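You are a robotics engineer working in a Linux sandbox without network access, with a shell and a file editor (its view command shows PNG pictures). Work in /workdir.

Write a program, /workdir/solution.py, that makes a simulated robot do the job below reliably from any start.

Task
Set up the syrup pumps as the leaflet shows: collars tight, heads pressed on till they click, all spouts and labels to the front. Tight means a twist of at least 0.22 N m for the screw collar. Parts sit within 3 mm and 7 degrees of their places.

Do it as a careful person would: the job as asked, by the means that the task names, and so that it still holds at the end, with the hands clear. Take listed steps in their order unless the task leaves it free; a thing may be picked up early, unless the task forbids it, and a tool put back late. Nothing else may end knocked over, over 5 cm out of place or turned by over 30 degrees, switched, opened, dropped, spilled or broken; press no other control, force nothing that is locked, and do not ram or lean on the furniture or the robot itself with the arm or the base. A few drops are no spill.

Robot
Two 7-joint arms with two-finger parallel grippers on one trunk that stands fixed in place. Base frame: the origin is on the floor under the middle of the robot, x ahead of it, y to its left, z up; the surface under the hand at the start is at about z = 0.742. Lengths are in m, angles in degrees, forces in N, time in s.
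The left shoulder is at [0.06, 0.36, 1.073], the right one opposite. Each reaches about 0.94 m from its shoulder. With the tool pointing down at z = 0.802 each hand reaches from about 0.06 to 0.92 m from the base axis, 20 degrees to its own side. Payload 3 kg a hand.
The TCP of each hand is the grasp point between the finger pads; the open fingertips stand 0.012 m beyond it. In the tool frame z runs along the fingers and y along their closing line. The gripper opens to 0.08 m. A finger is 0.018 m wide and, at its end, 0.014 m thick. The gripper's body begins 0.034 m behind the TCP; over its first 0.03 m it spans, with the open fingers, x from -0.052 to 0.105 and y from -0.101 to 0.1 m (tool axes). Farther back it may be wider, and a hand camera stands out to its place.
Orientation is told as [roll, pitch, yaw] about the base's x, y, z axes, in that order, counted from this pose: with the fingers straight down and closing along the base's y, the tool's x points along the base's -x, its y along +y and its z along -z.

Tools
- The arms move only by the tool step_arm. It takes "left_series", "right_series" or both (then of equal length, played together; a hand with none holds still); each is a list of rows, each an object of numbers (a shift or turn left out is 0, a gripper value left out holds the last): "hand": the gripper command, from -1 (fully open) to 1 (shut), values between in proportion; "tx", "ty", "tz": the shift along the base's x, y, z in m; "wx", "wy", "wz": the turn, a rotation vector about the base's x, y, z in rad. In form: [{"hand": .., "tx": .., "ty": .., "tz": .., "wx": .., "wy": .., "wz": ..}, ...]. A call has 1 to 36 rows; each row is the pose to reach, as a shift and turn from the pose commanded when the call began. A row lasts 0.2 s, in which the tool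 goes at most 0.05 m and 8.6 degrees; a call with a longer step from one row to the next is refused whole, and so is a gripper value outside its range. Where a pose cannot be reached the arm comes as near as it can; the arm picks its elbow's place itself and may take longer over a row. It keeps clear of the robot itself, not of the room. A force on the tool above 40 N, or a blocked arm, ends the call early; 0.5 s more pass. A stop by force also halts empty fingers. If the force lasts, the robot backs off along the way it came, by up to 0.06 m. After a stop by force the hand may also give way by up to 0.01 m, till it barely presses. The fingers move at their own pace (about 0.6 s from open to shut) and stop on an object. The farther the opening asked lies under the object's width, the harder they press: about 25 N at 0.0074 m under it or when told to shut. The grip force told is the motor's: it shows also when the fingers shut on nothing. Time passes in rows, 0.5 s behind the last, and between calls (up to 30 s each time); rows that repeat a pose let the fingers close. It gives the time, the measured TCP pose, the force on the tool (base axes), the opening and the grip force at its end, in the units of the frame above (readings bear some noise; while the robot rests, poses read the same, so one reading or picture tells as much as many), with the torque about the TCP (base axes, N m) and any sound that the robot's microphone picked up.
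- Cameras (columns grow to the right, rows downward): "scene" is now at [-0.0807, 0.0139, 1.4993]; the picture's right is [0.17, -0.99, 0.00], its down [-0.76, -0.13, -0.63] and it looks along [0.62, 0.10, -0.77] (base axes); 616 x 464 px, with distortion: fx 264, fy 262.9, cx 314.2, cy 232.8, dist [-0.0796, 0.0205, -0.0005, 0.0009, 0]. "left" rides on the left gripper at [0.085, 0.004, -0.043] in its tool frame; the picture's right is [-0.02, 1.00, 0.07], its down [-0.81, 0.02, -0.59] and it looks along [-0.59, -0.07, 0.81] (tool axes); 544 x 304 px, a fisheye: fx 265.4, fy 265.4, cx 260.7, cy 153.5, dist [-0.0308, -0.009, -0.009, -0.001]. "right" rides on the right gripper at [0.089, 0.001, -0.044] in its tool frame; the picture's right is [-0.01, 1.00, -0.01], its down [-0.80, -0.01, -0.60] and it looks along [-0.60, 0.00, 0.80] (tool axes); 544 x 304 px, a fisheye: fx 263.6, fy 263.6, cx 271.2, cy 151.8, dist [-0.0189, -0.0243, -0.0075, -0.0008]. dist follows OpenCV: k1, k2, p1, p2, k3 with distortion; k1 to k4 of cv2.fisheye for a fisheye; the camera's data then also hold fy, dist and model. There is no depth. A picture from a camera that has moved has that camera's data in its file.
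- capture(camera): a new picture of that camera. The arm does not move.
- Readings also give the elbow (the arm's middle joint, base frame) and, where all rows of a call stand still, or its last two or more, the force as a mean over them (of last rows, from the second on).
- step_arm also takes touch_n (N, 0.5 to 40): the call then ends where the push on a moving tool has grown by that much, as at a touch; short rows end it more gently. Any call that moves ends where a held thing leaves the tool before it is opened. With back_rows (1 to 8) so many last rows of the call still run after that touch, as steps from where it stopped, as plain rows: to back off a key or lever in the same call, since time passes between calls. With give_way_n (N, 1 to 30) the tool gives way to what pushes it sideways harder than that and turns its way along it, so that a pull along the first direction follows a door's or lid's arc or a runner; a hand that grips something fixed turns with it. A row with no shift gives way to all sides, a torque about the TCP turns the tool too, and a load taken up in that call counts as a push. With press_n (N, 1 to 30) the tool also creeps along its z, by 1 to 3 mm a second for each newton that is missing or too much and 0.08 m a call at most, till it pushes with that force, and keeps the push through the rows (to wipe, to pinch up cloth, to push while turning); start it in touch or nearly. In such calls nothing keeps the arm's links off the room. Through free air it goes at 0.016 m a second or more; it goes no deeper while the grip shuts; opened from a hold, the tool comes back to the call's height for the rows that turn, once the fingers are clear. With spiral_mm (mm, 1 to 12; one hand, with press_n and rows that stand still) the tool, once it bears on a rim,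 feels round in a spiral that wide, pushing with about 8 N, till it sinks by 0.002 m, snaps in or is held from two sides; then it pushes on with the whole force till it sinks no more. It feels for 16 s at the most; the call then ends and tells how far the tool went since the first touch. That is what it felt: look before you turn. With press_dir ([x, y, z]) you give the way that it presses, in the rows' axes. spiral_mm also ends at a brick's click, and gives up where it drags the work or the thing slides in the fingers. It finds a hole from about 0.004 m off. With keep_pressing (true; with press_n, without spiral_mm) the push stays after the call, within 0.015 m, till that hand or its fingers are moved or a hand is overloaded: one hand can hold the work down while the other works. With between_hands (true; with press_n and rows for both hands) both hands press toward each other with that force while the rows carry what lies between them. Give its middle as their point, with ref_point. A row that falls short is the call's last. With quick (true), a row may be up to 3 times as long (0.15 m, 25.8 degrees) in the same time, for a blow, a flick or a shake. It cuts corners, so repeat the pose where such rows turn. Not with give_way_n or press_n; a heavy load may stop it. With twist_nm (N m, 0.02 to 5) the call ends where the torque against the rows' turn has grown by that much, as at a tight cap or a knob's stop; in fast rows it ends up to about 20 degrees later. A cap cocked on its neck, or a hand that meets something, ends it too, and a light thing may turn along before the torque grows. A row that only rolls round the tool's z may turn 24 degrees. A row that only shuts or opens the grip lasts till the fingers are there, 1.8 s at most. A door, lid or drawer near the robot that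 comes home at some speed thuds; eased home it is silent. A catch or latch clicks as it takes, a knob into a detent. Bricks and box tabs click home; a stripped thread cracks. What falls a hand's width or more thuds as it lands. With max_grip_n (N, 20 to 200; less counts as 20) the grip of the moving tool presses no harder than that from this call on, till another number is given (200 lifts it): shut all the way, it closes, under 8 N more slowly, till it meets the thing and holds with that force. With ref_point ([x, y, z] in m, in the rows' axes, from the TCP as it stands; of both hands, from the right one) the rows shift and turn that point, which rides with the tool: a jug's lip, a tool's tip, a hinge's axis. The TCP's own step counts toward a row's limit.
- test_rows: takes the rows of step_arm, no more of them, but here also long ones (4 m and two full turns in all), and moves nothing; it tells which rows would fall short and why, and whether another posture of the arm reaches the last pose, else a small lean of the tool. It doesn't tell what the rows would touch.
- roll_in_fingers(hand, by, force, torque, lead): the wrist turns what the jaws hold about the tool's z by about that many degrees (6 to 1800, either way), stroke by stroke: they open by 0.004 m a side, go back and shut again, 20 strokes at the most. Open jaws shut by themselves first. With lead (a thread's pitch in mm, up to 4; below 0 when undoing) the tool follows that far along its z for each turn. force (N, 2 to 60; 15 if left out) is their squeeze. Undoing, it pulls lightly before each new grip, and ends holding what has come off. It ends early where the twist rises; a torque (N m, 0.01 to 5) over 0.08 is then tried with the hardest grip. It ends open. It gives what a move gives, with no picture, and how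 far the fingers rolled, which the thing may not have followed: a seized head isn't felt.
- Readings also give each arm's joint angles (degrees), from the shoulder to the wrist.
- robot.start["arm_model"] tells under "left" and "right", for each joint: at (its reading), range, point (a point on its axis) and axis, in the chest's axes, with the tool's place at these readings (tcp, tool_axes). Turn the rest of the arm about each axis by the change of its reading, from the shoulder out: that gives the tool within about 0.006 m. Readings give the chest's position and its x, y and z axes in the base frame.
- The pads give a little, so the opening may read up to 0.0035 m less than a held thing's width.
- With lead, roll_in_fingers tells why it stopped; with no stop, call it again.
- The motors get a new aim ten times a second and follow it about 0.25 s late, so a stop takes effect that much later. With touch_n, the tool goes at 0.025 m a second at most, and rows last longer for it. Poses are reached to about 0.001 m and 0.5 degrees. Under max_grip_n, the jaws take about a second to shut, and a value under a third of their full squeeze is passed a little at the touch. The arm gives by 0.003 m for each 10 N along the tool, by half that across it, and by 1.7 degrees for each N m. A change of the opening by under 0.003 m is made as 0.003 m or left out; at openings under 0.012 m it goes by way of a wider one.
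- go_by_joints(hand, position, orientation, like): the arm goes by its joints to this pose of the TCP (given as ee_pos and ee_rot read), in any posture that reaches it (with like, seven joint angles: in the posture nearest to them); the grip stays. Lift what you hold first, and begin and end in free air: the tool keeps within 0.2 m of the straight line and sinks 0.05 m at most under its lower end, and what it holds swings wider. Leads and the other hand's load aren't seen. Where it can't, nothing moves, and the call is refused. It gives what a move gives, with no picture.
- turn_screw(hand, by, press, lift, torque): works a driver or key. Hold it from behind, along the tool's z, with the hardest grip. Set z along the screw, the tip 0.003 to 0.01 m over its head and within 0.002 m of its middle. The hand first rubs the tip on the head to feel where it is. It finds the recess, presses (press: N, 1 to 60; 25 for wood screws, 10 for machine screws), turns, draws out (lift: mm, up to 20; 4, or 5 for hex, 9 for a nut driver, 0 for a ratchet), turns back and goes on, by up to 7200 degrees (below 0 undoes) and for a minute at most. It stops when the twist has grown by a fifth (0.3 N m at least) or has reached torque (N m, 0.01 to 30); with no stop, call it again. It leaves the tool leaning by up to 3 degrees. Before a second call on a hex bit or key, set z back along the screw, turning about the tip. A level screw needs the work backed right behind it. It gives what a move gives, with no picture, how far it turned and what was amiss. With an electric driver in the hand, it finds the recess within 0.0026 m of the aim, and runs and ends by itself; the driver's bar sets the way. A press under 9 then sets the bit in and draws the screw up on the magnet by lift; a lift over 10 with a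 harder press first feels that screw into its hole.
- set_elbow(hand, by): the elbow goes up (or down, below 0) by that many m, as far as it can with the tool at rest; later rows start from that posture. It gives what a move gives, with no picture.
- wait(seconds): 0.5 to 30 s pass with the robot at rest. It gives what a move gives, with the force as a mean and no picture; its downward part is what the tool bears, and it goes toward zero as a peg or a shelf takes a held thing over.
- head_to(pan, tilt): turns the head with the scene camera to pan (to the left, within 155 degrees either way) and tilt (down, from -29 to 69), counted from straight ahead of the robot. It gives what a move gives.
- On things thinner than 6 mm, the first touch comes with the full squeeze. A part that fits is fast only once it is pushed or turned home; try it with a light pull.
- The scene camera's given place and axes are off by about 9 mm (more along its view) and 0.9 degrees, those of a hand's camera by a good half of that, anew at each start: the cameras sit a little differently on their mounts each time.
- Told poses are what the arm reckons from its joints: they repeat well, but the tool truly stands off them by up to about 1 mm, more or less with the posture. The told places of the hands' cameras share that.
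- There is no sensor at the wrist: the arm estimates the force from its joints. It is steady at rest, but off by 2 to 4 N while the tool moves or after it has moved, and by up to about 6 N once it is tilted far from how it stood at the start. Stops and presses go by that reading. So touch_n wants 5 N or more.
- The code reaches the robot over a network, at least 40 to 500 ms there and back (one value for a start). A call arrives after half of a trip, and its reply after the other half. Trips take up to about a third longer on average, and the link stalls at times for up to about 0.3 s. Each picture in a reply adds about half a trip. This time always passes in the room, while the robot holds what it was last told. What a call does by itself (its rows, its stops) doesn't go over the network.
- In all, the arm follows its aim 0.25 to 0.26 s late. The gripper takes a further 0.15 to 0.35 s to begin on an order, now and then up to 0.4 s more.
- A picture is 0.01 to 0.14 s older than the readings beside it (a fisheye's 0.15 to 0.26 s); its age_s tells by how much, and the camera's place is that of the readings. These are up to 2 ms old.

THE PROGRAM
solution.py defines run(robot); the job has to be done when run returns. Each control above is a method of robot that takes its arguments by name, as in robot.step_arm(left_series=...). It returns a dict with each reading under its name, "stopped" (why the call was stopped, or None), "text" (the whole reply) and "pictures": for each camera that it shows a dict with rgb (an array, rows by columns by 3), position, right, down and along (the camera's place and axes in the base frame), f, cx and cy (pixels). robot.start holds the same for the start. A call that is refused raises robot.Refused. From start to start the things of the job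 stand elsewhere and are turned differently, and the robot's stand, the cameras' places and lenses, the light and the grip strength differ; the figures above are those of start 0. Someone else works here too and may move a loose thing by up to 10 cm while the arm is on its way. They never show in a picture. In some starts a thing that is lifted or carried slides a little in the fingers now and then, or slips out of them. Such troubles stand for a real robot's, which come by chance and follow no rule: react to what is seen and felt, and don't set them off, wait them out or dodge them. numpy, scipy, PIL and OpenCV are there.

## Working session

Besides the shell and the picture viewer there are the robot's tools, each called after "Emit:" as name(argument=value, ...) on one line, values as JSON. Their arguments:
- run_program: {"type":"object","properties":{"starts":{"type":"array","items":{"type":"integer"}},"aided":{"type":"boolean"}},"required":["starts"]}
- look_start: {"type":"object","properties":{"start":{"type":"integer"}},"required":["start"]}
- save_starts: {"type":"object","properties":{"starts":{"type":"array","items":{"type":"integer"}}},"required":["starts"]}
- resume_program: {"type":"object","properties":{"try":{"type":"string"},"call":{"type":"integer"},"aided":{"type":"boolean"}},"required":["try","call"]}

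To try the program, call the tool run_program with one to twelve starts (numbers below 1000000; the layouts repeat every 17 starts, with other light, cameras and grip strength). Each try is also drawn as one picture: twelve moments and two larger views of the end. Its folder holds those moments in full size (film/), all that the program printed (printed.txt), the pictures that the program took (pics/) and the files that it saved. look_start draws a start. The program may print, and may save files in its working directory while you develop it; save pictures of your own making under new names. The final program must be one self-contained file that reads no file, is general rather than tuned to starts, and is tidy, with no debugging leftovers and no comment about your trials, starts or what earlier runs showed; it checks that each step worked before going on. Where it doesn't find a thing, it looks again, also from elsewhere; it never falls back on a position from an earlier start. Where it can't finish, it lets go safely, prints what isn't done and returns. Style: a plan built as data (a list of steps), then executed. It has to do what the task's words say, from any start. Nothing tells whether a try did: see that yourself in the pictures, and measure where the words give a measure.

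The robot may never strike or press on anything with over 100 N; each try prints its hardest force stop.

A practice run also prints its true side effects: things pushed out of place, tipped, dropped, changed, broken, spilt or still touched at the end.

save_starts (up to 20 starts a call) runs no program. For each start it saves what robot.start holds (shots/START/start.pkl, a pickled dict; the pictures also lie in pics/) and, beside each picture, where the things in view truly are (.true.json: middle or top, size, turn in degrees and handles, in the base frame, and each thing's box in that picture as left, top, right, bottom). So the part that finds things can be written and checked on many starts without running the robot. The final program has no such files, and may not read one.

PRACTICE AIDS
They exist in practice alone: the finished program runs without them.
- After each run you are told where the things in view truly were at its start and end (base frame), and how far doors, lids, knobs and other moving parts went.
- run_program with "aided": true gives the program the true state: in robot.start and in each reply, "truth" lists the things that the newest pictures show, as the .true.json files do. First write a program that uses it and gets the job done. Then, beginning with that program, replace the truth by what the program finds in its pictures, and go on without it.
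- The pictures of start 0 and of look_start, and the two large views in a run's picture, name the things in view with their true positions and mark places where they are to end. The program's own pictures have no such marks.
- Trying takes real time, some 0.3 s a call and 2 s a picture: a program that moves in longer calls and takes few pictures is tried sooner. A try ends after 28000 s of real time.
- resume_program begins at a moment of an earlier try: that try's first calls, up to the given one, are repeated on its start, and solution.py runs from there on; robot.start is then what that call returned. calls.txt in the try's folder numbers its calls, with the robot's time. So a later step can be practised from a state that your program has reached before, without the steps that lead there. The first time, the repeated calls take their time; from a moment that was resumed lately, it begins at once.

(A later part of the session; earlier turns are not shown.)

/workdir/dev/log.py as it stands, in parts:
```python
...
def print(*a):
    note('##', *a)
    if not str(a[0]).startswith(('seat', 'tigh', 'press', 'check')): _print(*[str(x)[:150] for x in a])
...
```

```bash
cd /workdir && cat src/50_arm.py src/60_rig.py
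```

```text
# ---------------------------------------------------------------------------------------------- arms

DOWN = pose(np.diag([-1.0, 1.0, -1.0]))
FULL_OPENING = 0.08
ROW_TIME, ROW_TURN, MAX_ROWS = 0.2, 8.0, 36
TRAVEL_SPEED, NEAR_SPEED, TOUCH_SPEED = 0.2, 0.06, 0.015
LEAST_ELBOW_BEND, WRIST_MIDDLE, LINK_RADIUS = 30.0, -45.0, 0.06


class Kinematics:
    """Forward and inverse kinematics of one arm, for many postures at a time. Joint angles are in rad."""

    def __init__(self, model, chest):
        self.zero = np.radians(model["at"])
        self.low, self.high = np.radians(model["range"]).T
        self.low[3] = max(self.low[3], np.radians(LEAST_ELBOW_BEND))
        self.points = apply(chest, model["point"])
        self.axes = unit(np.array(model["axis"]) @ chest[:3, :3].T)
        self.tool = chest @ pose(Rotation.from_matrix(np.transpose(model["tool_axes"])).as_matrix(), model["tcp"])

    def forward(self, joints):
        """The tool's rotation and position, and each joint's point and axis."""
        rotation, offset = np.tile(np.eye(3), (len(joints), 1, 1)), np.zeros((len(joints), 3))
        points, axes = [], []
        for angle, point, axis in zip((joints - self.zero).T, self.points, self.axes):
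            points.append(rotation @ point + offset)
            axes.append(rotation @ axis)
            cross = np.cross(np.eye(3), axis)
            sine, cosine = np.sin(angle)[:, None, None], np.cos(angle)[:, None, None]
            rotation = rotation @ (np.eye(3) + sine * cross + (1 - cosine) * (cross @ cross))
            offset = points[-1] - rotation @ point
        return (rotation @ self.tool[:3, :3], rotation @ self.tool[:3, 3] + offset,
                np.stack(points, 1), np.stack(axes, 1))

    def solve(self, targets):
        """Elbow-up postures for the poses, and the degrees that each has to spare (below 0: out of reach)."""
        targets = np.asarray(targets)
        wrist = targets[:, :3, 3] - 0.2 * targets[:, :3, 2] - self.points[0]
        joints = np.tile(np.radians([0.0, 15, 0, 115, 0, 50, WRIST_MIDDLE]), (len(targets), 1))
        joints[:, 0] = np.arctan2(wrist[:, 1], np.maximum(wrist[:, 0], 0.1)) * self.axes[0, 2]
        freedom = np.array([1, 1, 0.25, 1, 1, 1])
        for _ in range(30):
            rotation, position, points, axes = self.forward(joints)
            error = np.hstack([targets[:, :3, 3] - position, 0.3 * (targets[:, :3, 2] - rotation[:, :, 2])])
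            slopes = np.concatenate([np.cross(axes, position[:, None] - points),
                                     0.3 * np.cross(axes, rotation[:, None, :, 2])], 2)[:, :6] * freedom[:, None]
            step = np.linalg.solve(slopes @ slopes.transpose(0, 2, 1) + 2e-4 * np.eye(6), slopes @ error[..., None])
            step = step[..., 0] * freedom
            step *= np.minimum(1, 0.4 / np.maximum(np.abs(step).max(1, keepdims=True), 1e-9))
            joints[:, :6] = np.clip(joints[:, :6] + step, self.low[:6], self.high[:6])
        rotation, _, _, axes = self.forward(joints)
        have, want = rotation[:, :, 0], targets[:, :3, 0]
        joints[:, 6] += np.arctan2(np.einsum("ni,ni->n", np.cross(have, want), axes[:, 6]),
                                   np.einsum("ni,ni->n", have, want))
        spare = np.degrees(np.minimum(joints - self.low, self.high - joints).min(1))
        return joints, np.where(np.linalg.norm(error, axis=1) < 1 * MM, spare, -99.0)

    def tools(self, joints):
        return np.array([pose(*both) for both in zip(*self.forward(joints)[:2])])

    def links(self, joints):
        """The middles of balls that cover the wrist and the forearm in each posture."""
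        _, _, points, axes = self.forward(joints)
        return np.stack([points[:, 5] + share * (points[:, 3] - points[:, 5]) + aside * axes[:, 5]
                         for share in (0, 0.15, 0.3, 0.5) for aside in (-0.05, 0, 0.05)], 1)

    def heading_change(self, first, second):
        """How far the tool turns about the vertical while the joints go straight from one posture to another."""
        rotations = Rotation.from_matrix(self.forward(np.linspace(first, second, 24))[0])
        return np.degrees((rotations[1:] * rotations[:-1].inv()).as_rotvec()[:, 2].sum())


def glide(start, end, speed, spin=0.0):
    """One pose per row from start to end; of the ways round the vertical, the one nearest to spin is taken."""
    x, y, z, w = Rotation.from_matrix(end[:3, :3] @ start[:3, :3].T).as_quat()
    yaw = np.degrees(2 * np.arctan2(z, w)) if np.hypot(z, w) > 0.05 * np.hypot(x, y) else 0.0
    yaw += 360 * round((spin - yaw) / 360)
    lean = twist_between(start, turn(Z, -yaw) @ end)[3:]
    travel = end[:3, 3] - start[:3, 3]
    count = max(1, int(np.ceil(max(np.linalg.norm(travel) / (speed * ROW_TIME),
                                   np.hypot(yaw, np.degrees(np.linalg.norm(lean))) / ROW_TURN))))
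    return [pose(turn(Z, yaw * t)[:3, :3] @ Rotation.from_rotvec(lean * t).as_matrix() @ start[:3, :3],
                 start[:3, 3] + travel * t) for t in np.arange(1, count + 1) / count]


class Link:
    """The robot's calls, with its latest readings and a count of the clicks that it has heard."""

    def __init__(self, robot):
        self.robot = robot
        self.readings = dict(robot.start)
        self.clicks = 0

    def call(self, name, **arguments):
        try:
            reply = getattr(self.robot, name)(**arguments)
        except self.robot.Refused as refusal:
            raise Refusal(f"{name} was refused: {refusal}") from refusal
        self.readings.update(reply)
        self.clicks += any(sound in str(reply.get("heard")) for sound in ("snap", "click"))
        return reply


class Arm:
    """One arm with its gripper and camera.

    aim is the pose from which the next rows count; load is the part that it holds, and grip how it holds it."""

    def __init__(self, link, side):
        start = link.readings
        chest = pose(Rotation.from_matrix(np.transpose(start["chest axes"])).as_matrix(), start["chest position"])
        self.link, self.side = link, side
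        self.kinematics = Kinematics(start["arm_model"][side], chest)
        self.mount = Mount()
        self.told_camera = inverse(self.pose) @ View(start["pictures"][side], self.mount, self.pose, 0).told
        self.shoulder = self.kinematics.points[0]
        self.outward = np.sign(self.shoulder[1])
        self.home = self.parking_place(0.0)
        self.aim = self.pose
        self.load = self.grip = self.partner = None

    def parking_place(self, aside):
        """A pose close to the shoulder, this far toward the arm's own side."""
        return shift(self.shoulder + (np.sqrt(0.27 ** 2 - aside ** 2), aside * self.outward, 0.07)) @ DOWN

    def reading(self, name):
        return np.asarray(self.link.readings[f"{self.side}_{name}"], float)

    @property
    def pose(self):
        rotation = Rotation.from_euler("xyz", self.reading("ee_rot"), degrees=True).as_matrix()
        return pose(rotation, self.reading("ee_pos")) @ DOWN

    @property
    def joints(self):
        return np.radians(self.reading("joint angles"))

    @property
    def opening(self):
        return float(self.reading("width"))

    @property
    def camera(self):
        """The camera's pose in the tool frame."""
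        return self.told_camera @ self.mount.error

    def spare(self, tools, distance_field=None):
        """The degrees that the joints have to spare at each pose.

        It is below 0 out of reach, at the other arm's home, and where the wrist or the forearm would meet something."""
        postures, spare = self.kinematics.solve(tools)
        free = np.linalg.norm(np.asarray(tools)[:, :2, 3] - self.partner.home[:2, 3], axis=1) > 0.28
        if distance_field:
            free &= distance_field(self.kinematics.links(postures)).min(1) > LINK_RADIUS
        return np.where(free, spare, -99.0)

    def viewpoint(self, target, distance, yaw, lean):
        """The tool pose that puts the target in the middle of the picture."""
        tool = turn(Z, yaw) @ turn(Y, lean) @ DOWN
        return shift(target - apply(tool @ self.camera, distance * Z)) @ tool

    def picture(self):
        reply = self.link.call("capture", camera=self.side)
        return View(reply["pictures"][self.side], self.mount, self.pose, self.opening)

    def route(self, target, speed):
        """Rows straight to the target, turning the way that the wrist's range allows."""
        spin = 0.0
        if gap_between(self.pose, target)[1] > 20:
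            spin = self.kinematics.heading_change(self.joints, self.kinematics.solve([target])[0][0])
        return glide(self.pose, target, speed, spin)

    def command(self, name, **arguments):
        """Makes a call that moves this arm. The load goes along, and has to be there afterwards."""
        reply = self.link.call(name, **arguments)
        self.aim = self.pose
        if self.load is not None:
            self.load.pose = self.pose @ inverse(self.grip.tool)
            if "left the tool" in (reply["stopped"] or "") or self.opening < 0.6 * self.grip.width - 2.5 * MM:
                part, self.load = self.load, None
                part.fallen = True
                raise Trouble(f"the {part.kind} has slipped out of the fingers")
        return reply

    def follow(self, poses, opening=None, **options):
        """Plays the poses as rows; returns the last reply, which tells whether something stopped them."""
        hand = {} if opening is None else {"hand": float(np.clip(1 - 2 * opening / FULL_OPENING, -1, 1))}
        for first in range(0, len(poses), MAX_ROWS):
            chunk = poses[first:first + MAX_ROWS]
            rows = [dict(zip(("tx", "ty", "tz", "wx", "wy", "wz"), twist_between(self.aim, p).tolist()), **hand)
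                    for p in chunk]
            reply = self.command("step_arm", **{f"{self.side}_series": rows}, **options)
            distance, angle = gap_between(self.pose, chunk[-1])
            if reply["stopped"] or distance > 0.01:
                break
            if distance < 2 * MM and angle < 1.5 and "press_n" not in options:
                self.aim = nudged(chunk[-1], 0.35 * twist_between(chunk[-1], self.pose))
        return reply

    def is_at(self, target):
        distance, angle = gap_between(self.pose, target)
        return distance < 6 * MM and angle < 4

    def check_arrival(self, target, reply):
        if not self.is_at(target):
            raise Trouble(f"the {self.side} arm did not arrive: {reply['stopped'] or 'it fell short'}")

    def move(self, target, speed=NEAR_SPEED, **options):
        """Moves straight to the target. After a press the rows count from too deep, so a second go may be needed."""
        for least_distance, least_angle in ((0.2 * MM, 0.3), (3 * MM, 3)):
            distance, angle = gap_between(self.pose, target)
            if distance < least_distance and angle < least_angle:
                return
            reply = self.follow([*self.route(target, speed), target], **options)
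            if reply["stopped"]:
                break
        self.check_arrival(target, reply)

    def hop(self, target, posture):
        """Goes to the target by the joints, which keeps the elbow in its place; returns whether there was a way."""
        try:
            reply = self.command("go_by_joints", hand=self.side, position=target[:3, 3].tolist(),
                                 orientation=roll_pitch_yaw(target @ DOWN).tolist(), like=np.degrees(posture).tolist())
        except Refusal:
            return False
        self.check_arrival(target, reply)
        return True

    def creep(self, target):
        """Moves among the things, and stops at an unforeseen touch."""
        self.move(target, touch_n=9)

    def feel(self, target, force=5.5):
        """Moves toward the target till the tool or its load touches something; returns whether it did."""
        return bool(self.follow(self.route(target, TOUCH_SPEED), touch_n=force)["stopped"])

    def press_down(self, force, rows=10, **options):
        self.follow([self.aim] * rows, press_n=force, press_dir=[0, 0, -1], **options)

    def set_opening(self, opening):
        self.follow([self.aim] * 2, opening)

    def roll(self, steps, angle):
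        """Rolls the tool on in small steps; returns the torque about the vertical at rest after each."""
        start, torques = self.aim, []
        for step in range(steps):
            replies = [self.follow([start @ turn(Z, angle * (step + third / 3)) for third in (1, 2, 3)])]
            replies += [self.link.call("wait", seconds=0.5) for _ in range(2)]
            torques.append(np.mean([reply[f"{self.side}_ft_torque"][2] for reply in replies]))
        return torques


# ---------------------------------------------------------------------------------------------- moving and looking

# The things to find, with how many there are of each, in the order in which they are best told apart.
INVENTORY = (("bottle", 3), ("stand", 1), ("holder", 1), ("board", 1), ("trough", 1), ("plate", 3), ("stem", 3),
             ("collar", 3), ("head", 3))

# Views as (how far to the arm's own side the target lies, distance, yaw, lean): of the table, and round the rack.
OVERVIEWS = ((0.08, 0.44, 20, 15), (0.33, 0.42, 0, 5))
RACK_VIEWS = ((0, 0.29, -30, 12), (0, 0.25, 75, 22), (0, 0.31, 155, 18), (0.29, 0.40, 165, 18), (0.29, 0.36, 80, 28))
LONGEST_HOP = 0.45
TABLE_MIDDLE = (0.57, 0.07, NOMINAL_TABLE)
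REBOUND = 0.8 * MM      # how far the tool rests above a surface after it has touched it


class Rig:
    """Both arms: moves them over the things, one at a time, and looks with their cameras."""

    def __init__(self, robot):
        self.link = Link(robot)
        self.world = World()
        self.arms = [Arm(self.link, side) for side in SIDES]
        self.planner = Planner(self.world, self.arms)
        for arm, partner in zip(self.arms, reversed(self.arms)):
            arm.partner = partner

    def park(self, but=None):
        for arm in self.arms:
            if arm is not but and gap_between(arm.pose, arm.home)[0] > 0.02:
                self.travel(arm, arm.home, alone=False)

    def leeway(self, arm, tools, postures=None):
        """How far the arm and its load are above everything else at each of the poses."""
        balls = arm.kinematics.links(arm.kinematics.solve(tools)[0] if postures is None else postures)
        points = [gripper_cloud(tools), *(balls + corner for corner in lathe((0.03, -LINK_RADIUS), sides=4))]
        if arm.load is not None:
            points.append([arm.load.at(tool @ inverse(arm.grip.tool)).to_base(arm.load.shape.cloud[::5])
                           for tool in tools])
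        return self.world.headroom(np.concatenate(points, axis=1), but=[arm.load]).min(1)

    def skyway(self, arm, target):
        """Poses from above the tool to above the target that pass over everything, as level as the reach allows."""
        way = np.array([arm.pose, *arm.route(target, TRAVEL_SPEED)])
        straight, needed = way[:, 2, 3].copy(), way[:, 2, 3] - self.leeway(arm, way)
        apart = np.abs(np.arange(len(way)) - np.arange(len(way))[:, None])
        for slope in (0, 0.01, 0.025):
            way[:, 2, 3] = np.maximum(straight, (needed - slope * apart).max(1))
            if arm.kinematics.solve(way[[0, -1]])[1].min() > 0:
                break
        return way

    def cross(self, arm, target, alone=True):
        """Goes up, and across to above the target in as few hops as stay above everything."""
        if alone:
            self.park(but=arm)
        way, here = self.skyway(arm, target), 0
        postures, spare = arm.kinematics.solve(way)

        def hop_to(i):
            sweep = np.linspace(arm.joints, postures[i], 24)
            return (spare[i] > 0 and gap_between(arm.pose, way[i])[0] < LONGEST_HOP
                    and self.leeway(arm, arm.kinematics.tools(sweep), sweep).min() > -0.01
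                    and arm.hop(way[i], postures[i]))

        arm.move(way[0])
        while here < len(way) - 1:
            here = next(filter(hop_to, range(len(way) - 1, here, -1)), here + 1)
            if not arm.is_at(way[here]):
                arm.move(way[here], TRAVEL_SPEED)

    def descend(self, arm, target):
        """Goes down to the target, slowly once it is among the things."""
        among_things = max(-self.leeway(arm, [target])[0], 0)
        if arm.pose[2, 3] > target[2, 3] + among_things + 0.02:
            arm.move(shift(among_things * Z) @ target, TRAVEL_SPEED / 2)
        if arm.pose[2, 3] > target[2, 3] + 2 * MM:
            arm.creep(target)

    def travel(self, arm, target, opening=None, alone=True):
        self.cross(arm, target, alone)
        if opening is not None and abs(opening - arm.opening) > 2 * MM:
            arm.set_opening(opening)
        self.descend(arm, target)

    def tour(self, centre, stops):
        """Pictures by both hands from the stops round the centre pose, drawn in where they are out of reach."""
        views = []
        for arm, (aside, distance, yaw, lean) in itertools.product(self.arms, stops):
            target = apply(centre, (0, arm.outward * aside, 0.01))
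            tool = arm.viewpoint(target, distance, -arm.outward * yaw, lean)
            tools = [shift(unit((arm.shoulder - target) * (1, 1, 0)) * back) @ tool for back in np.arange(0, 0.3, 0.02)]
            free = self.world.headroom(gripper_cloud(tools)).min(1) > -0.03
            for index in np.flatnonzero(free & (arm.spare(tools) > 8))[:1]:
                self.travel(arm, tools[index], FULL_OPENING)
                views.append(arm.picture())
        return views

    def look(self, points, earlier=(), but=(), facing=None):
        """A close, clear picture of the points from another side than the earlier ones, or of a face with this normal."""
        middle, others = points.mean(0), self.world.bodies(but=but)
        nearest = max(0.17, 2.3 * np.linalg.norm(points - middle, axis=1).max())
        sample = points[::len(points) // 16 + 1]
        options = []
        for arm in self.arms:
            tools = np.array([[arm.viewpoint(middle, nearest + more, yaw, lean) for more in np.arange(0, 0.25, 0.025)]
                              for yaw in range(0, 360, 20) for lean in (-16, 0, 16)])
            free = self.world.headroom(gripper_cloud(tools)[..., ::4, :]).min(-1) > 0
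            free &= self.world.off_the_walls(tools)
            free[free] = arm.spare(tools[free]) > 12
            for tool in (row[usable.argmax()] for row, usable in zip(tools, free) if usable.any()):
                eye = (tool @ arm.camera)[:3, 3]
                seen = np.mean(np.min([body.entry(eye, sample) for body in others], axis=0) > 0.98)
                news = min([rises(angle_between(eye - middle, view.eye - middle), 0, 55) for view in earlier] + [1])
                square = 1.0 if facing is None else unit(eye - middle) @ facing - 0.3
                effort = gap_between(arm.pose, tool)[0] + gap_between(arm.pose, tool)[1] / 1000
                options.append(((seen + 0.02) * news * square / np.linalg.norm(eye - middle) / (1 + effort), arm, tool))
        if not options:
            raise Trouble("no hand gets a view of the place")
        _, arm, tool = max(options, key=lambda option: option[0])
        self.travel(arm, tool, FULL_OPENING)
        return arm.picture()

    def looks(self, points, count, but=(), earlier=()):
        """The earlier views and so many more."""
        views = list(earlier)
        for _ in range(count):
            views.append(self.look(points, views, but))
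        return views

    def find_rack(self):
        """Finds the rack and the leaflet from high up; returns the pictures."""
        world, views = self.world, []
        for aside in ((0, 0, 0), (0.08, 0.06, 0), (-0.08, -0.06, 0)):
            views += self.tour(shift(np.add(TABLE_MIDDLE, aside)), OVERVIEWS)
            if world.find_rack(views):
                world.known += world.find_leaflet(views)
                for arm in self.arms:
                    arm.home = arm.parking_place(np.clip(0.5 - abs(world.known[0].middle - arm.shoulder)[1], 0, 0.2))
                return views
        raise Trouble("the rack is not in sight")

    def touch_rack(self):
        """Finds the table's height by touching the floor of the rack's tray with the fingertips."""
        world, rack = self.world, self.world.bodies("rack")[0]
        spots = [rack.at(rack.pose @ shift(np.array([TRAY_X, y, FLOOR]) * MM * rack.scale)).pose for y in (-40, 0, 40)]
        tools = [shift(FINGERTIP * MM * Z) @ spot @ turn(Z, yaw) @ DOWN for spot in spots for yaw in (0, 180)]
        options = [(min(spare / 30, 1) + 50 * clearance(shift(-5 * MM * Z) @ tool, 0, world.cloud(but=[rack])), arm, tool)
                   for arm in self.arms for spare, tool in zip(arm.spare(tools), tools)]
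        _, arm, tool = max(options, key=lambda option: option[0])
        self.travel(arm, shift(15 * MM * Z) @ tool, opening=0)
        if not arm.feel(shift(-15 * MM * Z) @ tool):
            raise Trouble("the rack's floor was not felt")
        world.resize(1, arm.pose[2, 3] - tool[2, 3] - REBOUND)
        world.table_slack = 0.001 * MM
        arm.move(shift(30 * MM * Z) @ tool)

    def take_stock(self, views, inventory=INVENTORY):
        """Finds the things of the inventory, looking again from other places while a part is missing."""
        world, rack = self.world, self.world.bodies("rack")[0]
        for aside in ((0, 0, 0), (-0.1, 0, 0), (0.1, 0, 0)):
            if any(aside):
                views = views + self.tour(rack.pose @ shift(aside), RACK_VIEWS[2:] + OVERVIEWS)
            missing = [kind for kind, count in inventory if not world.gather(kind, count, views) and kind in GRIPS]
            if not missing:
                break
        for kind in PRINTS:
            if len(world.bodies(kind)) == 3:
                world.tell_flavours(world.bodies(kind), views)

    def survey(self):
        """Finds everything on the table and calibrates the cameras on the way."""
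        world = self.world
        views = self.find_rack()
        racks = world.bodies("rack")
        views += self.tour(racks[0].pose, RACK_VIEWS)
        calibrate(world, views, racks, (12, 8, 6, 4, 3))
        for arm in self.arms:
            arm.mount.known = True
        calibrate(world, views, racks, (3, 3, 2, 2))
        for kind, count in INVENTORY[:2]:
            world.gather(kind, count, views)
        self.touch_rack()
        calibrate(world, views, racks, (8, 6, 4, 3, 3, 2, 2, 2))
        world.known = racks + (world.find_leaflet(views) or world.bodies("leaflet"))
        world.find_table(views)
        self.take_stock(views)

    def read_order(self):
        """The flavours from left to right as the leaflet shows them."""
        world, rack, views = self.world, self.world.bodies("rack")[0], []
        for _ in range(5):
            leaflets = world.bodies("leaflet")
            if leaflets:
                panel = leaflet_panel(leaflets[0], 5, 7).reshape(-1, 3)
                views.append(self.look(panel, views, leaflets, apply(pose(leaflets[0].pose[:3, :3]), (-0.88, 0, 0.48))))
                order = read_leaflet(leaflets[0], views[-1])
                if order:
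                    return order
            views.append(self.look(rack.to_base(box((200, 330), (0, 400), (0, 150)) * MM), views, leaflets, -X))
            world.known = world.bodies(but=leaflets)
            world.known += world.find_leaflet(views) or leaflets
        raise Trouble("the leaflet can't be read")

    def search_for(self, part, views, radius):
        """Looks for a lost part within the radius of its last place."""
        world = self.world
        spot = np.array([*part.middle[:2], world.table])
        if radius < 0.2:
            views = views + self.looks(spot + lathe((radius, 0.02), (radius / 2, 0.02), sides=8), 5, but=[part])
        else:
            views = self.tour(world.bodies("rack")[0].pose @ shift((0.1 - radius / 4) * X), RACK_VIEWS + OVERVIEWS)
        world.find_again(part, views, np.clip([spot[:2] - radius, spot[:2] + radius], *WORK_AREA))

    def locate(self, part):
        """Measures the part where it was last seen, or else searches in ever wider rounds; returns close views."""
        world, views = self.world, []
        for radius in (0.13, 0.3, 0.8, None):
            if not part.fallen:
                views = self.looks(world.open_points(part), 2, but=[part])
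                if part.steady and world.confirm(part, views):
                    return views
                views = self.looks(world.open_points(part), 2, but=[part], earlier=views)
                if world.remeasure(part, views):
                    return views
            if radius and not part.fast:
                self.search_for(part, views, radius)
        raise Impasse(f"the {part.kind} is not to be found")

    def find_print(self, part, views):
        """Turns the model's front to the part's label or lettering, looking at face after face till that is clear."""
        faces, others = faces_of(part), self.world.bodies(but=[part])
        unvisited = [face for face in faces if face.pose[2, 0] < 0.5]
        while True:
            scores = {face: print_score(face, views, others) for face in faces}
            best, second = sorted(faces, key=lambda face: -scores[face])[:2]
            if scores[best] > scores[second] + 0.3 or not unvisited:
                part.pose = best.pose
                return
            face = max(unvisited, key=scores.get)
            unvisited.remove(face)
            views = views + [self.look(print_patches(face)[0].reshape(-1, 3), (), [part], -face.pose[:3, 0])]
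```

```bash
cd /workdir && cat src/80_plan.py; dev/C 021_start16 218 232 200
```

```text
# ---------------------------------------------------------------------------------------------- the plan

ATTEMPTS = 14
PUMP = ("bottle", "stem", "collar", "head")


@dataclass(frozen=True)
class Step:
    action: str         # the Job method that does it
    kind: str
    bay: int = 1        # counted from the left
    flavour: str = None

    def __str__(self):
        return f"{self.action} the {self.flavour + ' ' if self.flavour else ''}{self.kind} (bay {self.bay + 1})"

    def builds_on(self, earlier):
        return self.bay == earlier.bay and (self.kind == earlier.kind or {self.kind, earlier.kind} <= set(PUMP))


def make_plan(order):
    """The leaflet's steps, for the flavours in this order from left to right."""
    plan = [Step("seat", "trough")]
    plan += [Step("seat", kind, bay, flavour) for kind in ("plate", "bottle") for bay, flavour in enumerate(order)]
    plan += [Step("seat", "stem", bay) for bay in range(3)]
    plan += [Step(action, "collar", bay) for bay in range(3) for action in ("seat", "tighten")]
    plan += [Step(action, "head", bay) for bay in range(3) for action in ("seat", "press")]
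    plan += [replace(step, action="check") for step in plan if step.kind in ("trough", "plate", "bottle")]
    return plan


class Job:
    """Carries out the steps of a plan, each with its check and its retries."""

    def __init__(self, rig):
        self.rig, self.world, self.hands = rig, rig.world, Hands(rig)
        self.chosen = {}

    def part(self, kind, bay, flavour=None):
        """The part that is meant for this bay; of parts that are alike, the one nearest to the robot goes first."""
        if kind == "rack":
            return self.world.bodies("rack")[0]
        if (kind, bay) not in self.chosen:
            free = [body for body in self.world.bodies(kind, but=self.chosen.values()) if body.flavour == flavour]
            if not free:
                raise Impasse(f"no {kind} was found for bay {bay + 1}")
            self.chosen[kind, bay] = min(free, key=lambda body: body.middle[0])
        return self.chosen[kind, bay]

    def goal(self, step):
        """Where the step's part belongs, after a fresh look at its base if that may have moved."""
        base = self.part(SEATS[step.kind].base, step.bay)
        if not base.steady:
            self.rig.locate(base)
        return self.hands.seat_pose(step.kind, base, step.bay)

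    def seat(self, step):
        part = self.part(step.kind, step.bay, step.flavour)
        goal, views = self.goal(step), self.rig.locate(part)
        if part.kind in PRINTS:
            self.rig.find_print(part, views)
        if self.hands.sits(part, goal):
            return True
        if part.fast:
            raise Impasse(f"the {part.kind} is fast, but not in its place")
        self.hands.bring(part, goal)
        return False

    def check(self, step):
        """Sees that later steps have left the part in its seat, or else seats it again."""
        return self.seat(step)

    def tighten(self, step):
        bottle, stem, collar = (self.part(kind, step.bay) for kind in ("bottle", "stem", "collar"))
        if not collar.steady and not self.seat(step):
            return False
        bottle.fast = True
        self.hands.tighten(collar, stem)
        stem.steady = False
        views = self.rig.locate(stem)
        for part in (bottle, collar):
            self.world.remeasure(part, views)
        return True

    def press(self, step):
        head = self.part("head", step.bay)
        if not head.fast:
            self.rig.locate(head)
            home = head.at(self.goal(step)).to_base(head.shape.high * Z)[2]
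            head.fast = self.hands.press(head) < home + 2.5 * MM or head.fast
            head.steady = False
        return head.fast

    def recover(self, step):
        """Frees the hands, and trusts no place that the step may have changed."""
        for kind in (step.kind, SEATS[step.kind].base):
            if (kind, step.bay) in self.chosen:
                self.chosen[kind, step.bay].steady = False
        self.free_hands()

    def free_hands(self):
        for arm in self.rig.arms:
            with suppress(Trouble):
                if arm.load is not None:
                    self.hands.put_down(arm)
                else:
                    arm.set_opening(min(arm.opening + 8 * MM, FULL_OPENING))

    def carry_out(self, step):
        """Whether the step got done. It is given up at the second impasse."""
        impasses = 0
        for _ in range(ATTEMPTS):
            try:
                if getattr(self, step.action)(step):
                    return True
            except Trouble as trouble:
                print(f"{step}: {trouble}")
                self.recover(step)
                impasses += isinstance(trouble, Impasse)
                if impasses == 2:
                    break
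        return False

    def execute(self, plan):
        """Does the steps in their order and strikes them off the plan.

        A step that fails is put off, with those that build on it: first till the other parts of its kind are out
        of the way, then till the end."""
        rounds = [list(steps) for _, steps in itertools.groupby(plan, key=lambda step: step.kind)]
        for step in [step for steps in rounds for step in 2 * steps] + plan:
            if step in plan and not any(map(step.builds_on, plan[:plan.index(step)])) and self.carry_out(step):
                plan.remove(step)


def run(robot):
    rig = Rig(robot)
    job = Job(rig)
    undone = ["the whole job"]
    try:
        rig.survey()
        undone = make_plan(rig.read_order())
        job.execute(undone)
    except Trouble as trouble:
        print(trouble)
    finally:
        job.free_hands()
        with suppress(Trouble):
            rig.park()
        print("Not done: " + "; ".join(map(str, undone)) if undone else "All steps are done.")
218 capt l None [0.443 0.365 0.879] [  0   0 -36] w 0.0679 [-0.6, -2.2, -0.3]   taken
219 step l 505.4 [0.444 0.364 0.826] [  0   0 -36] w 0.0679 [0.4, -1.0, 0.1] 9 (6, [0.0, -0.001, -0.053]) 
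220 step l 507.3 [0.444 0.364 0.826] [  0   0 -36] w 0.0504 [1.1, -0.7, -0.3]  (2, [0.0, 0.0, 0.0]) 
221 step l 510.7 [0.444 0.364 0.971] [  0   0 -36] w 0.0506 [0.0, -1.7, -1.6]  (14, [0.0, 0.0, 0.145]) 
222 go_b l 512.4 [0.591 0.191 0.971] [  0   0 -91] w 0.0506 [0.4, -1.0, 0.1]   
223 capt l None [0.591 0.191 0.971] [  0   0 -91] w 0.0506 [0.4, -1.0, 0.1]   taken
224 step l 517.6 [0.591 0.191 0.873] [  0   0 -91] w 0.0511 [0.4, -1.0, -0.9] 9 (10, [-0.0, 0.001, -0.098]) 
225 step l 518.5 [0.591 0.192 0.873] [  0   0 -91] w 0.0511 [-0.9, -1.5, -1.2] 9 (2, [0.0, 0.0, -0.0]) 
226 step l 520.5 [0.591 0.191 0.859] [  0   0 -91] w 0.0509 [0.4, -3.5, 0.4] 5.5 (15, [-0.0, -0.0, -0.044]) stopped in row 7 (left hand): the force on the tool changed by as much as was asked; the commanded pose now lies on the row's line, as far along as the tool got
227 step l 526.3 [0.593 0.19  0.832] [  0   1 -91] w 0.0509 [0.7, -1.2, 0.3]  (3, [0.0, 0.0, 0.0]) the left tool went since the first touch: [0.0016, -0.0003, -0.0269]|stopped in row 3 (left hand): it sank and bears again, or is held from two sides; the commanded pose is now the measured one
228 step l 527.7 [0.588 0.19  0.832] [  0   0 -92] w 0.0658 [-14.4, 0.7, 3.3]  (2, [0.0, 0.0, 0.0]) 
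229 step l 529.4 [0.593 0.19  0.885] [  0   0 -91] w 0.0689 [-0.2, -0.9, -1.4]  (6, [0.0, -0.0, 0.053]) 
230 step l 530.4 [0.588 0.19  0.884] [  0   0 -92] w 0.0689 [0.8, -1.0, -1.3]  (2, [-0.005, -0.0, -0.0]) 
231 step l 531.9 [0.587 0.19  0.907] [  0   0 -92] w 0.0689 [0.1, -1.1, -1.2]  (3, [-0.0, -0.0, 0.023]) 
232 go_b l 533.1 [0.567 0.166 0.911] [   0   16 -100] w 0.0689 [0.1, -0.2, -3.1]   
```

```bash
cd /workdir && cat > solution.py <<'E'
def run(robot):
    def look():
        r = robot.capture(camera='left')
        print([(t['centre'], t['yaw'], t['tilt']) for t in r['truth'] if 'maple b' in t['name']])
    def go(name, rows, **k):
        r = robot.step_arm(left_series=rows, **k); print(name, r['left_ee_pos'], r['left_ee_rot'], r['left_width'], r['left_wrist_force'], (r['stopped'] or '')[:30], end=' '); look()
    go('roll+', [{'wz': 0.03*i} for i in range(1,6)])
    go('roll-', [{'wz': -0.03*i} for i in range(1,11)])
    go('roll0', [{'wz': 0.03*i} for i in range(1,6)])
    go('side+', [{'ty': 0.002*i} for i in range(1,5)])
    go('side-', [{'ty': -0.002*i} for i in range(1,9)])
    go('side0', [{'ty': 0.002*i} for i in range(1,5)])
    go('down', [{'tz': -0.002*i} for i in range(1,4)])
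    go('up', [{'tz': 0.002*i} for i in range(1,4)])
    go('pull', [{'tx': 0.002*i} for i in range(1,5)])
E
```

```text
(no output)
```

Emit:
resume_program(try="021_start16", call=228, aided=true)

```text
start 16: the program ran to its end; ended at 543 s after 18 calls; force stops 0; side effects: ts bottle maple is still touched; picture: runs/024_start16/film.png
truly, at the start (base frame, m): drip trough middle [0.388, 0.145, 0.757], turned -96.0 degrees; maple plate middle [0.572, -0.138, 0.77], turned 59.0 degrees; maple bottle middle [0.444, 0.364, 0.802], turned -36.0 degrees; pump stem middle [0.691, -0.116, 0.824], turned 22.0 degrees; berry plate middle [0.535, -0.199, 0.77], turned 59.0 degrees; berry bottle middle [0.464, 0.569, 0.802], turned -129.0 degrees; pump stem middle [0.68, -0.168, 0.824], turned 68.0 degrees; honey plate middle [0.499, -0.26, 0.77], turned 59.0 degrees; honey bottle middle [0.576, 0.295, 0.802], turned -16.0 degrees; pump stem middle [0.669, -0.219, 0.824], turned 65.0 degrees; screw collar middle [0.381, -0.021, 0.758], turned -85.0 degrees; pump head middle [0.658, 0.514, 0.76], turned 54.0 degrees; screw collar middle [0.475, -0.061, 0.758], turned -115.0 degrees; pump head middle [0.593, 0.464, 0.773], turned 172.0 degrees; screw collar middle [0.474, -0.352, 0.758], turned -26.0 degrees; pump head middle [0.656, 0.367, 0.76], turned 121.0 degrees
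truly, at the end (base frame, m): drip trough middle [0.508, 0.115, 0.762], turned -91.0 degrees; maple plate middle [0.545, 0.189, 0.771], turned -91.0 degrees; maple bottle middle [0.592, 0.189, 0.808], turned -91.0 degrees; pump stem middle [0.691, -0.116, 0.824], turned 22.0 degrees; berry plate middle [0.544, 0.115, 0.771], turned -91.0 degrees; berry bottle middle [0.464, 0.569, 0.802], turned -129.0 degrees; pump stem middle [0.68, -0.168, 0.824], turned 68.0 degrees; honey plate middle [0.543, 0.039, 0.771], turned -91.0 degrees; honey bottle middle [0.576, 0.295, 0.802], turned -16.0 degrees; pump stem middle [0.669, -0.219, 0.824], turned 65.0 degrees; screw collar middle [0.381, -0.021, 0.758], turned -85.0 degrees; pump head middle [0.658, 0.514, 0.76], turned 54.0 degrees; screw collar middle [0.475, -0.061, 0.758], turned -115.0 degrees; pump head middle [0.593, 0.464, 0.773], turned 172.0 degrees; screw collar middle [0.474, -0.352, 0.758], turned -26.0 degrees; pump head middle [0.656, 0.367, 0.76], turned 121.0 degrees
roll+ [0.5872, 0.1877, 0.8314] [0.0, 0.4, -87.8] 0.0658 [-15.4, -2.2, 3.4]  [([0.593, 0.189, 0.809], -91.0, 3)]
roll- [0.5928, 0.1908, 0.8311] [0.0, 0.6, -100.0] 0.0689 [0.1, -1.2, 0.6]  [([0.591, 0.189, 0.808], -91.0, 0)]
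roll0 [0.593, 0.1904, 0.8313] [0.0, 0.5, -91.5] 0.0689 [0.7, -1.7, -0.2]  [([0.591, 0.189, 0.808], -91.0, 0)]
side+ [0.5928, 0.1981, 0.831] [0.0, 0.5, -91.6] 0.0689 [0.1, -2.1, -0.7]  [([0.591, 0.189, 0.808], -91.0, 0)]
side- [0.5925, 0.1823, 0.8319] [0.0, 0.6, -91.6] 0.0689 [1.4, 0.7, -0.8]  [([0.591, 0.189, 0.808], -91.0, 0)]
side0 [0.593, 0.1906, 0.8312] [0.0, 0.5, -91.6] 0.0689 [0.3, -2.4, -1.7]  [([0.591, 0.189, 0.808], -91.0, 0)]
down [0.5931, 0.1903, 0.8273] [0.1, 0.4, -91.6] 0.0689 [0.1, -0.2, 3.6]  [([0.592, 0.189, 0.808], -91.0, 0)]
up [0.593, 0.1902, 0.8312] [0.0, 0.6, -91.6] 0.0689 [-0.1, -0.6, -1.2]  [([0.592, 0.189, 0.808], -91.0, 0)]
pull [0.6009, 0.1905, 0.8309] [0.0, 0.6, -91.6] 0.0689 [-1.6, -1.6, -1.0]  [([0.592, 0.189, 0.808], -91.0, 0)]
```

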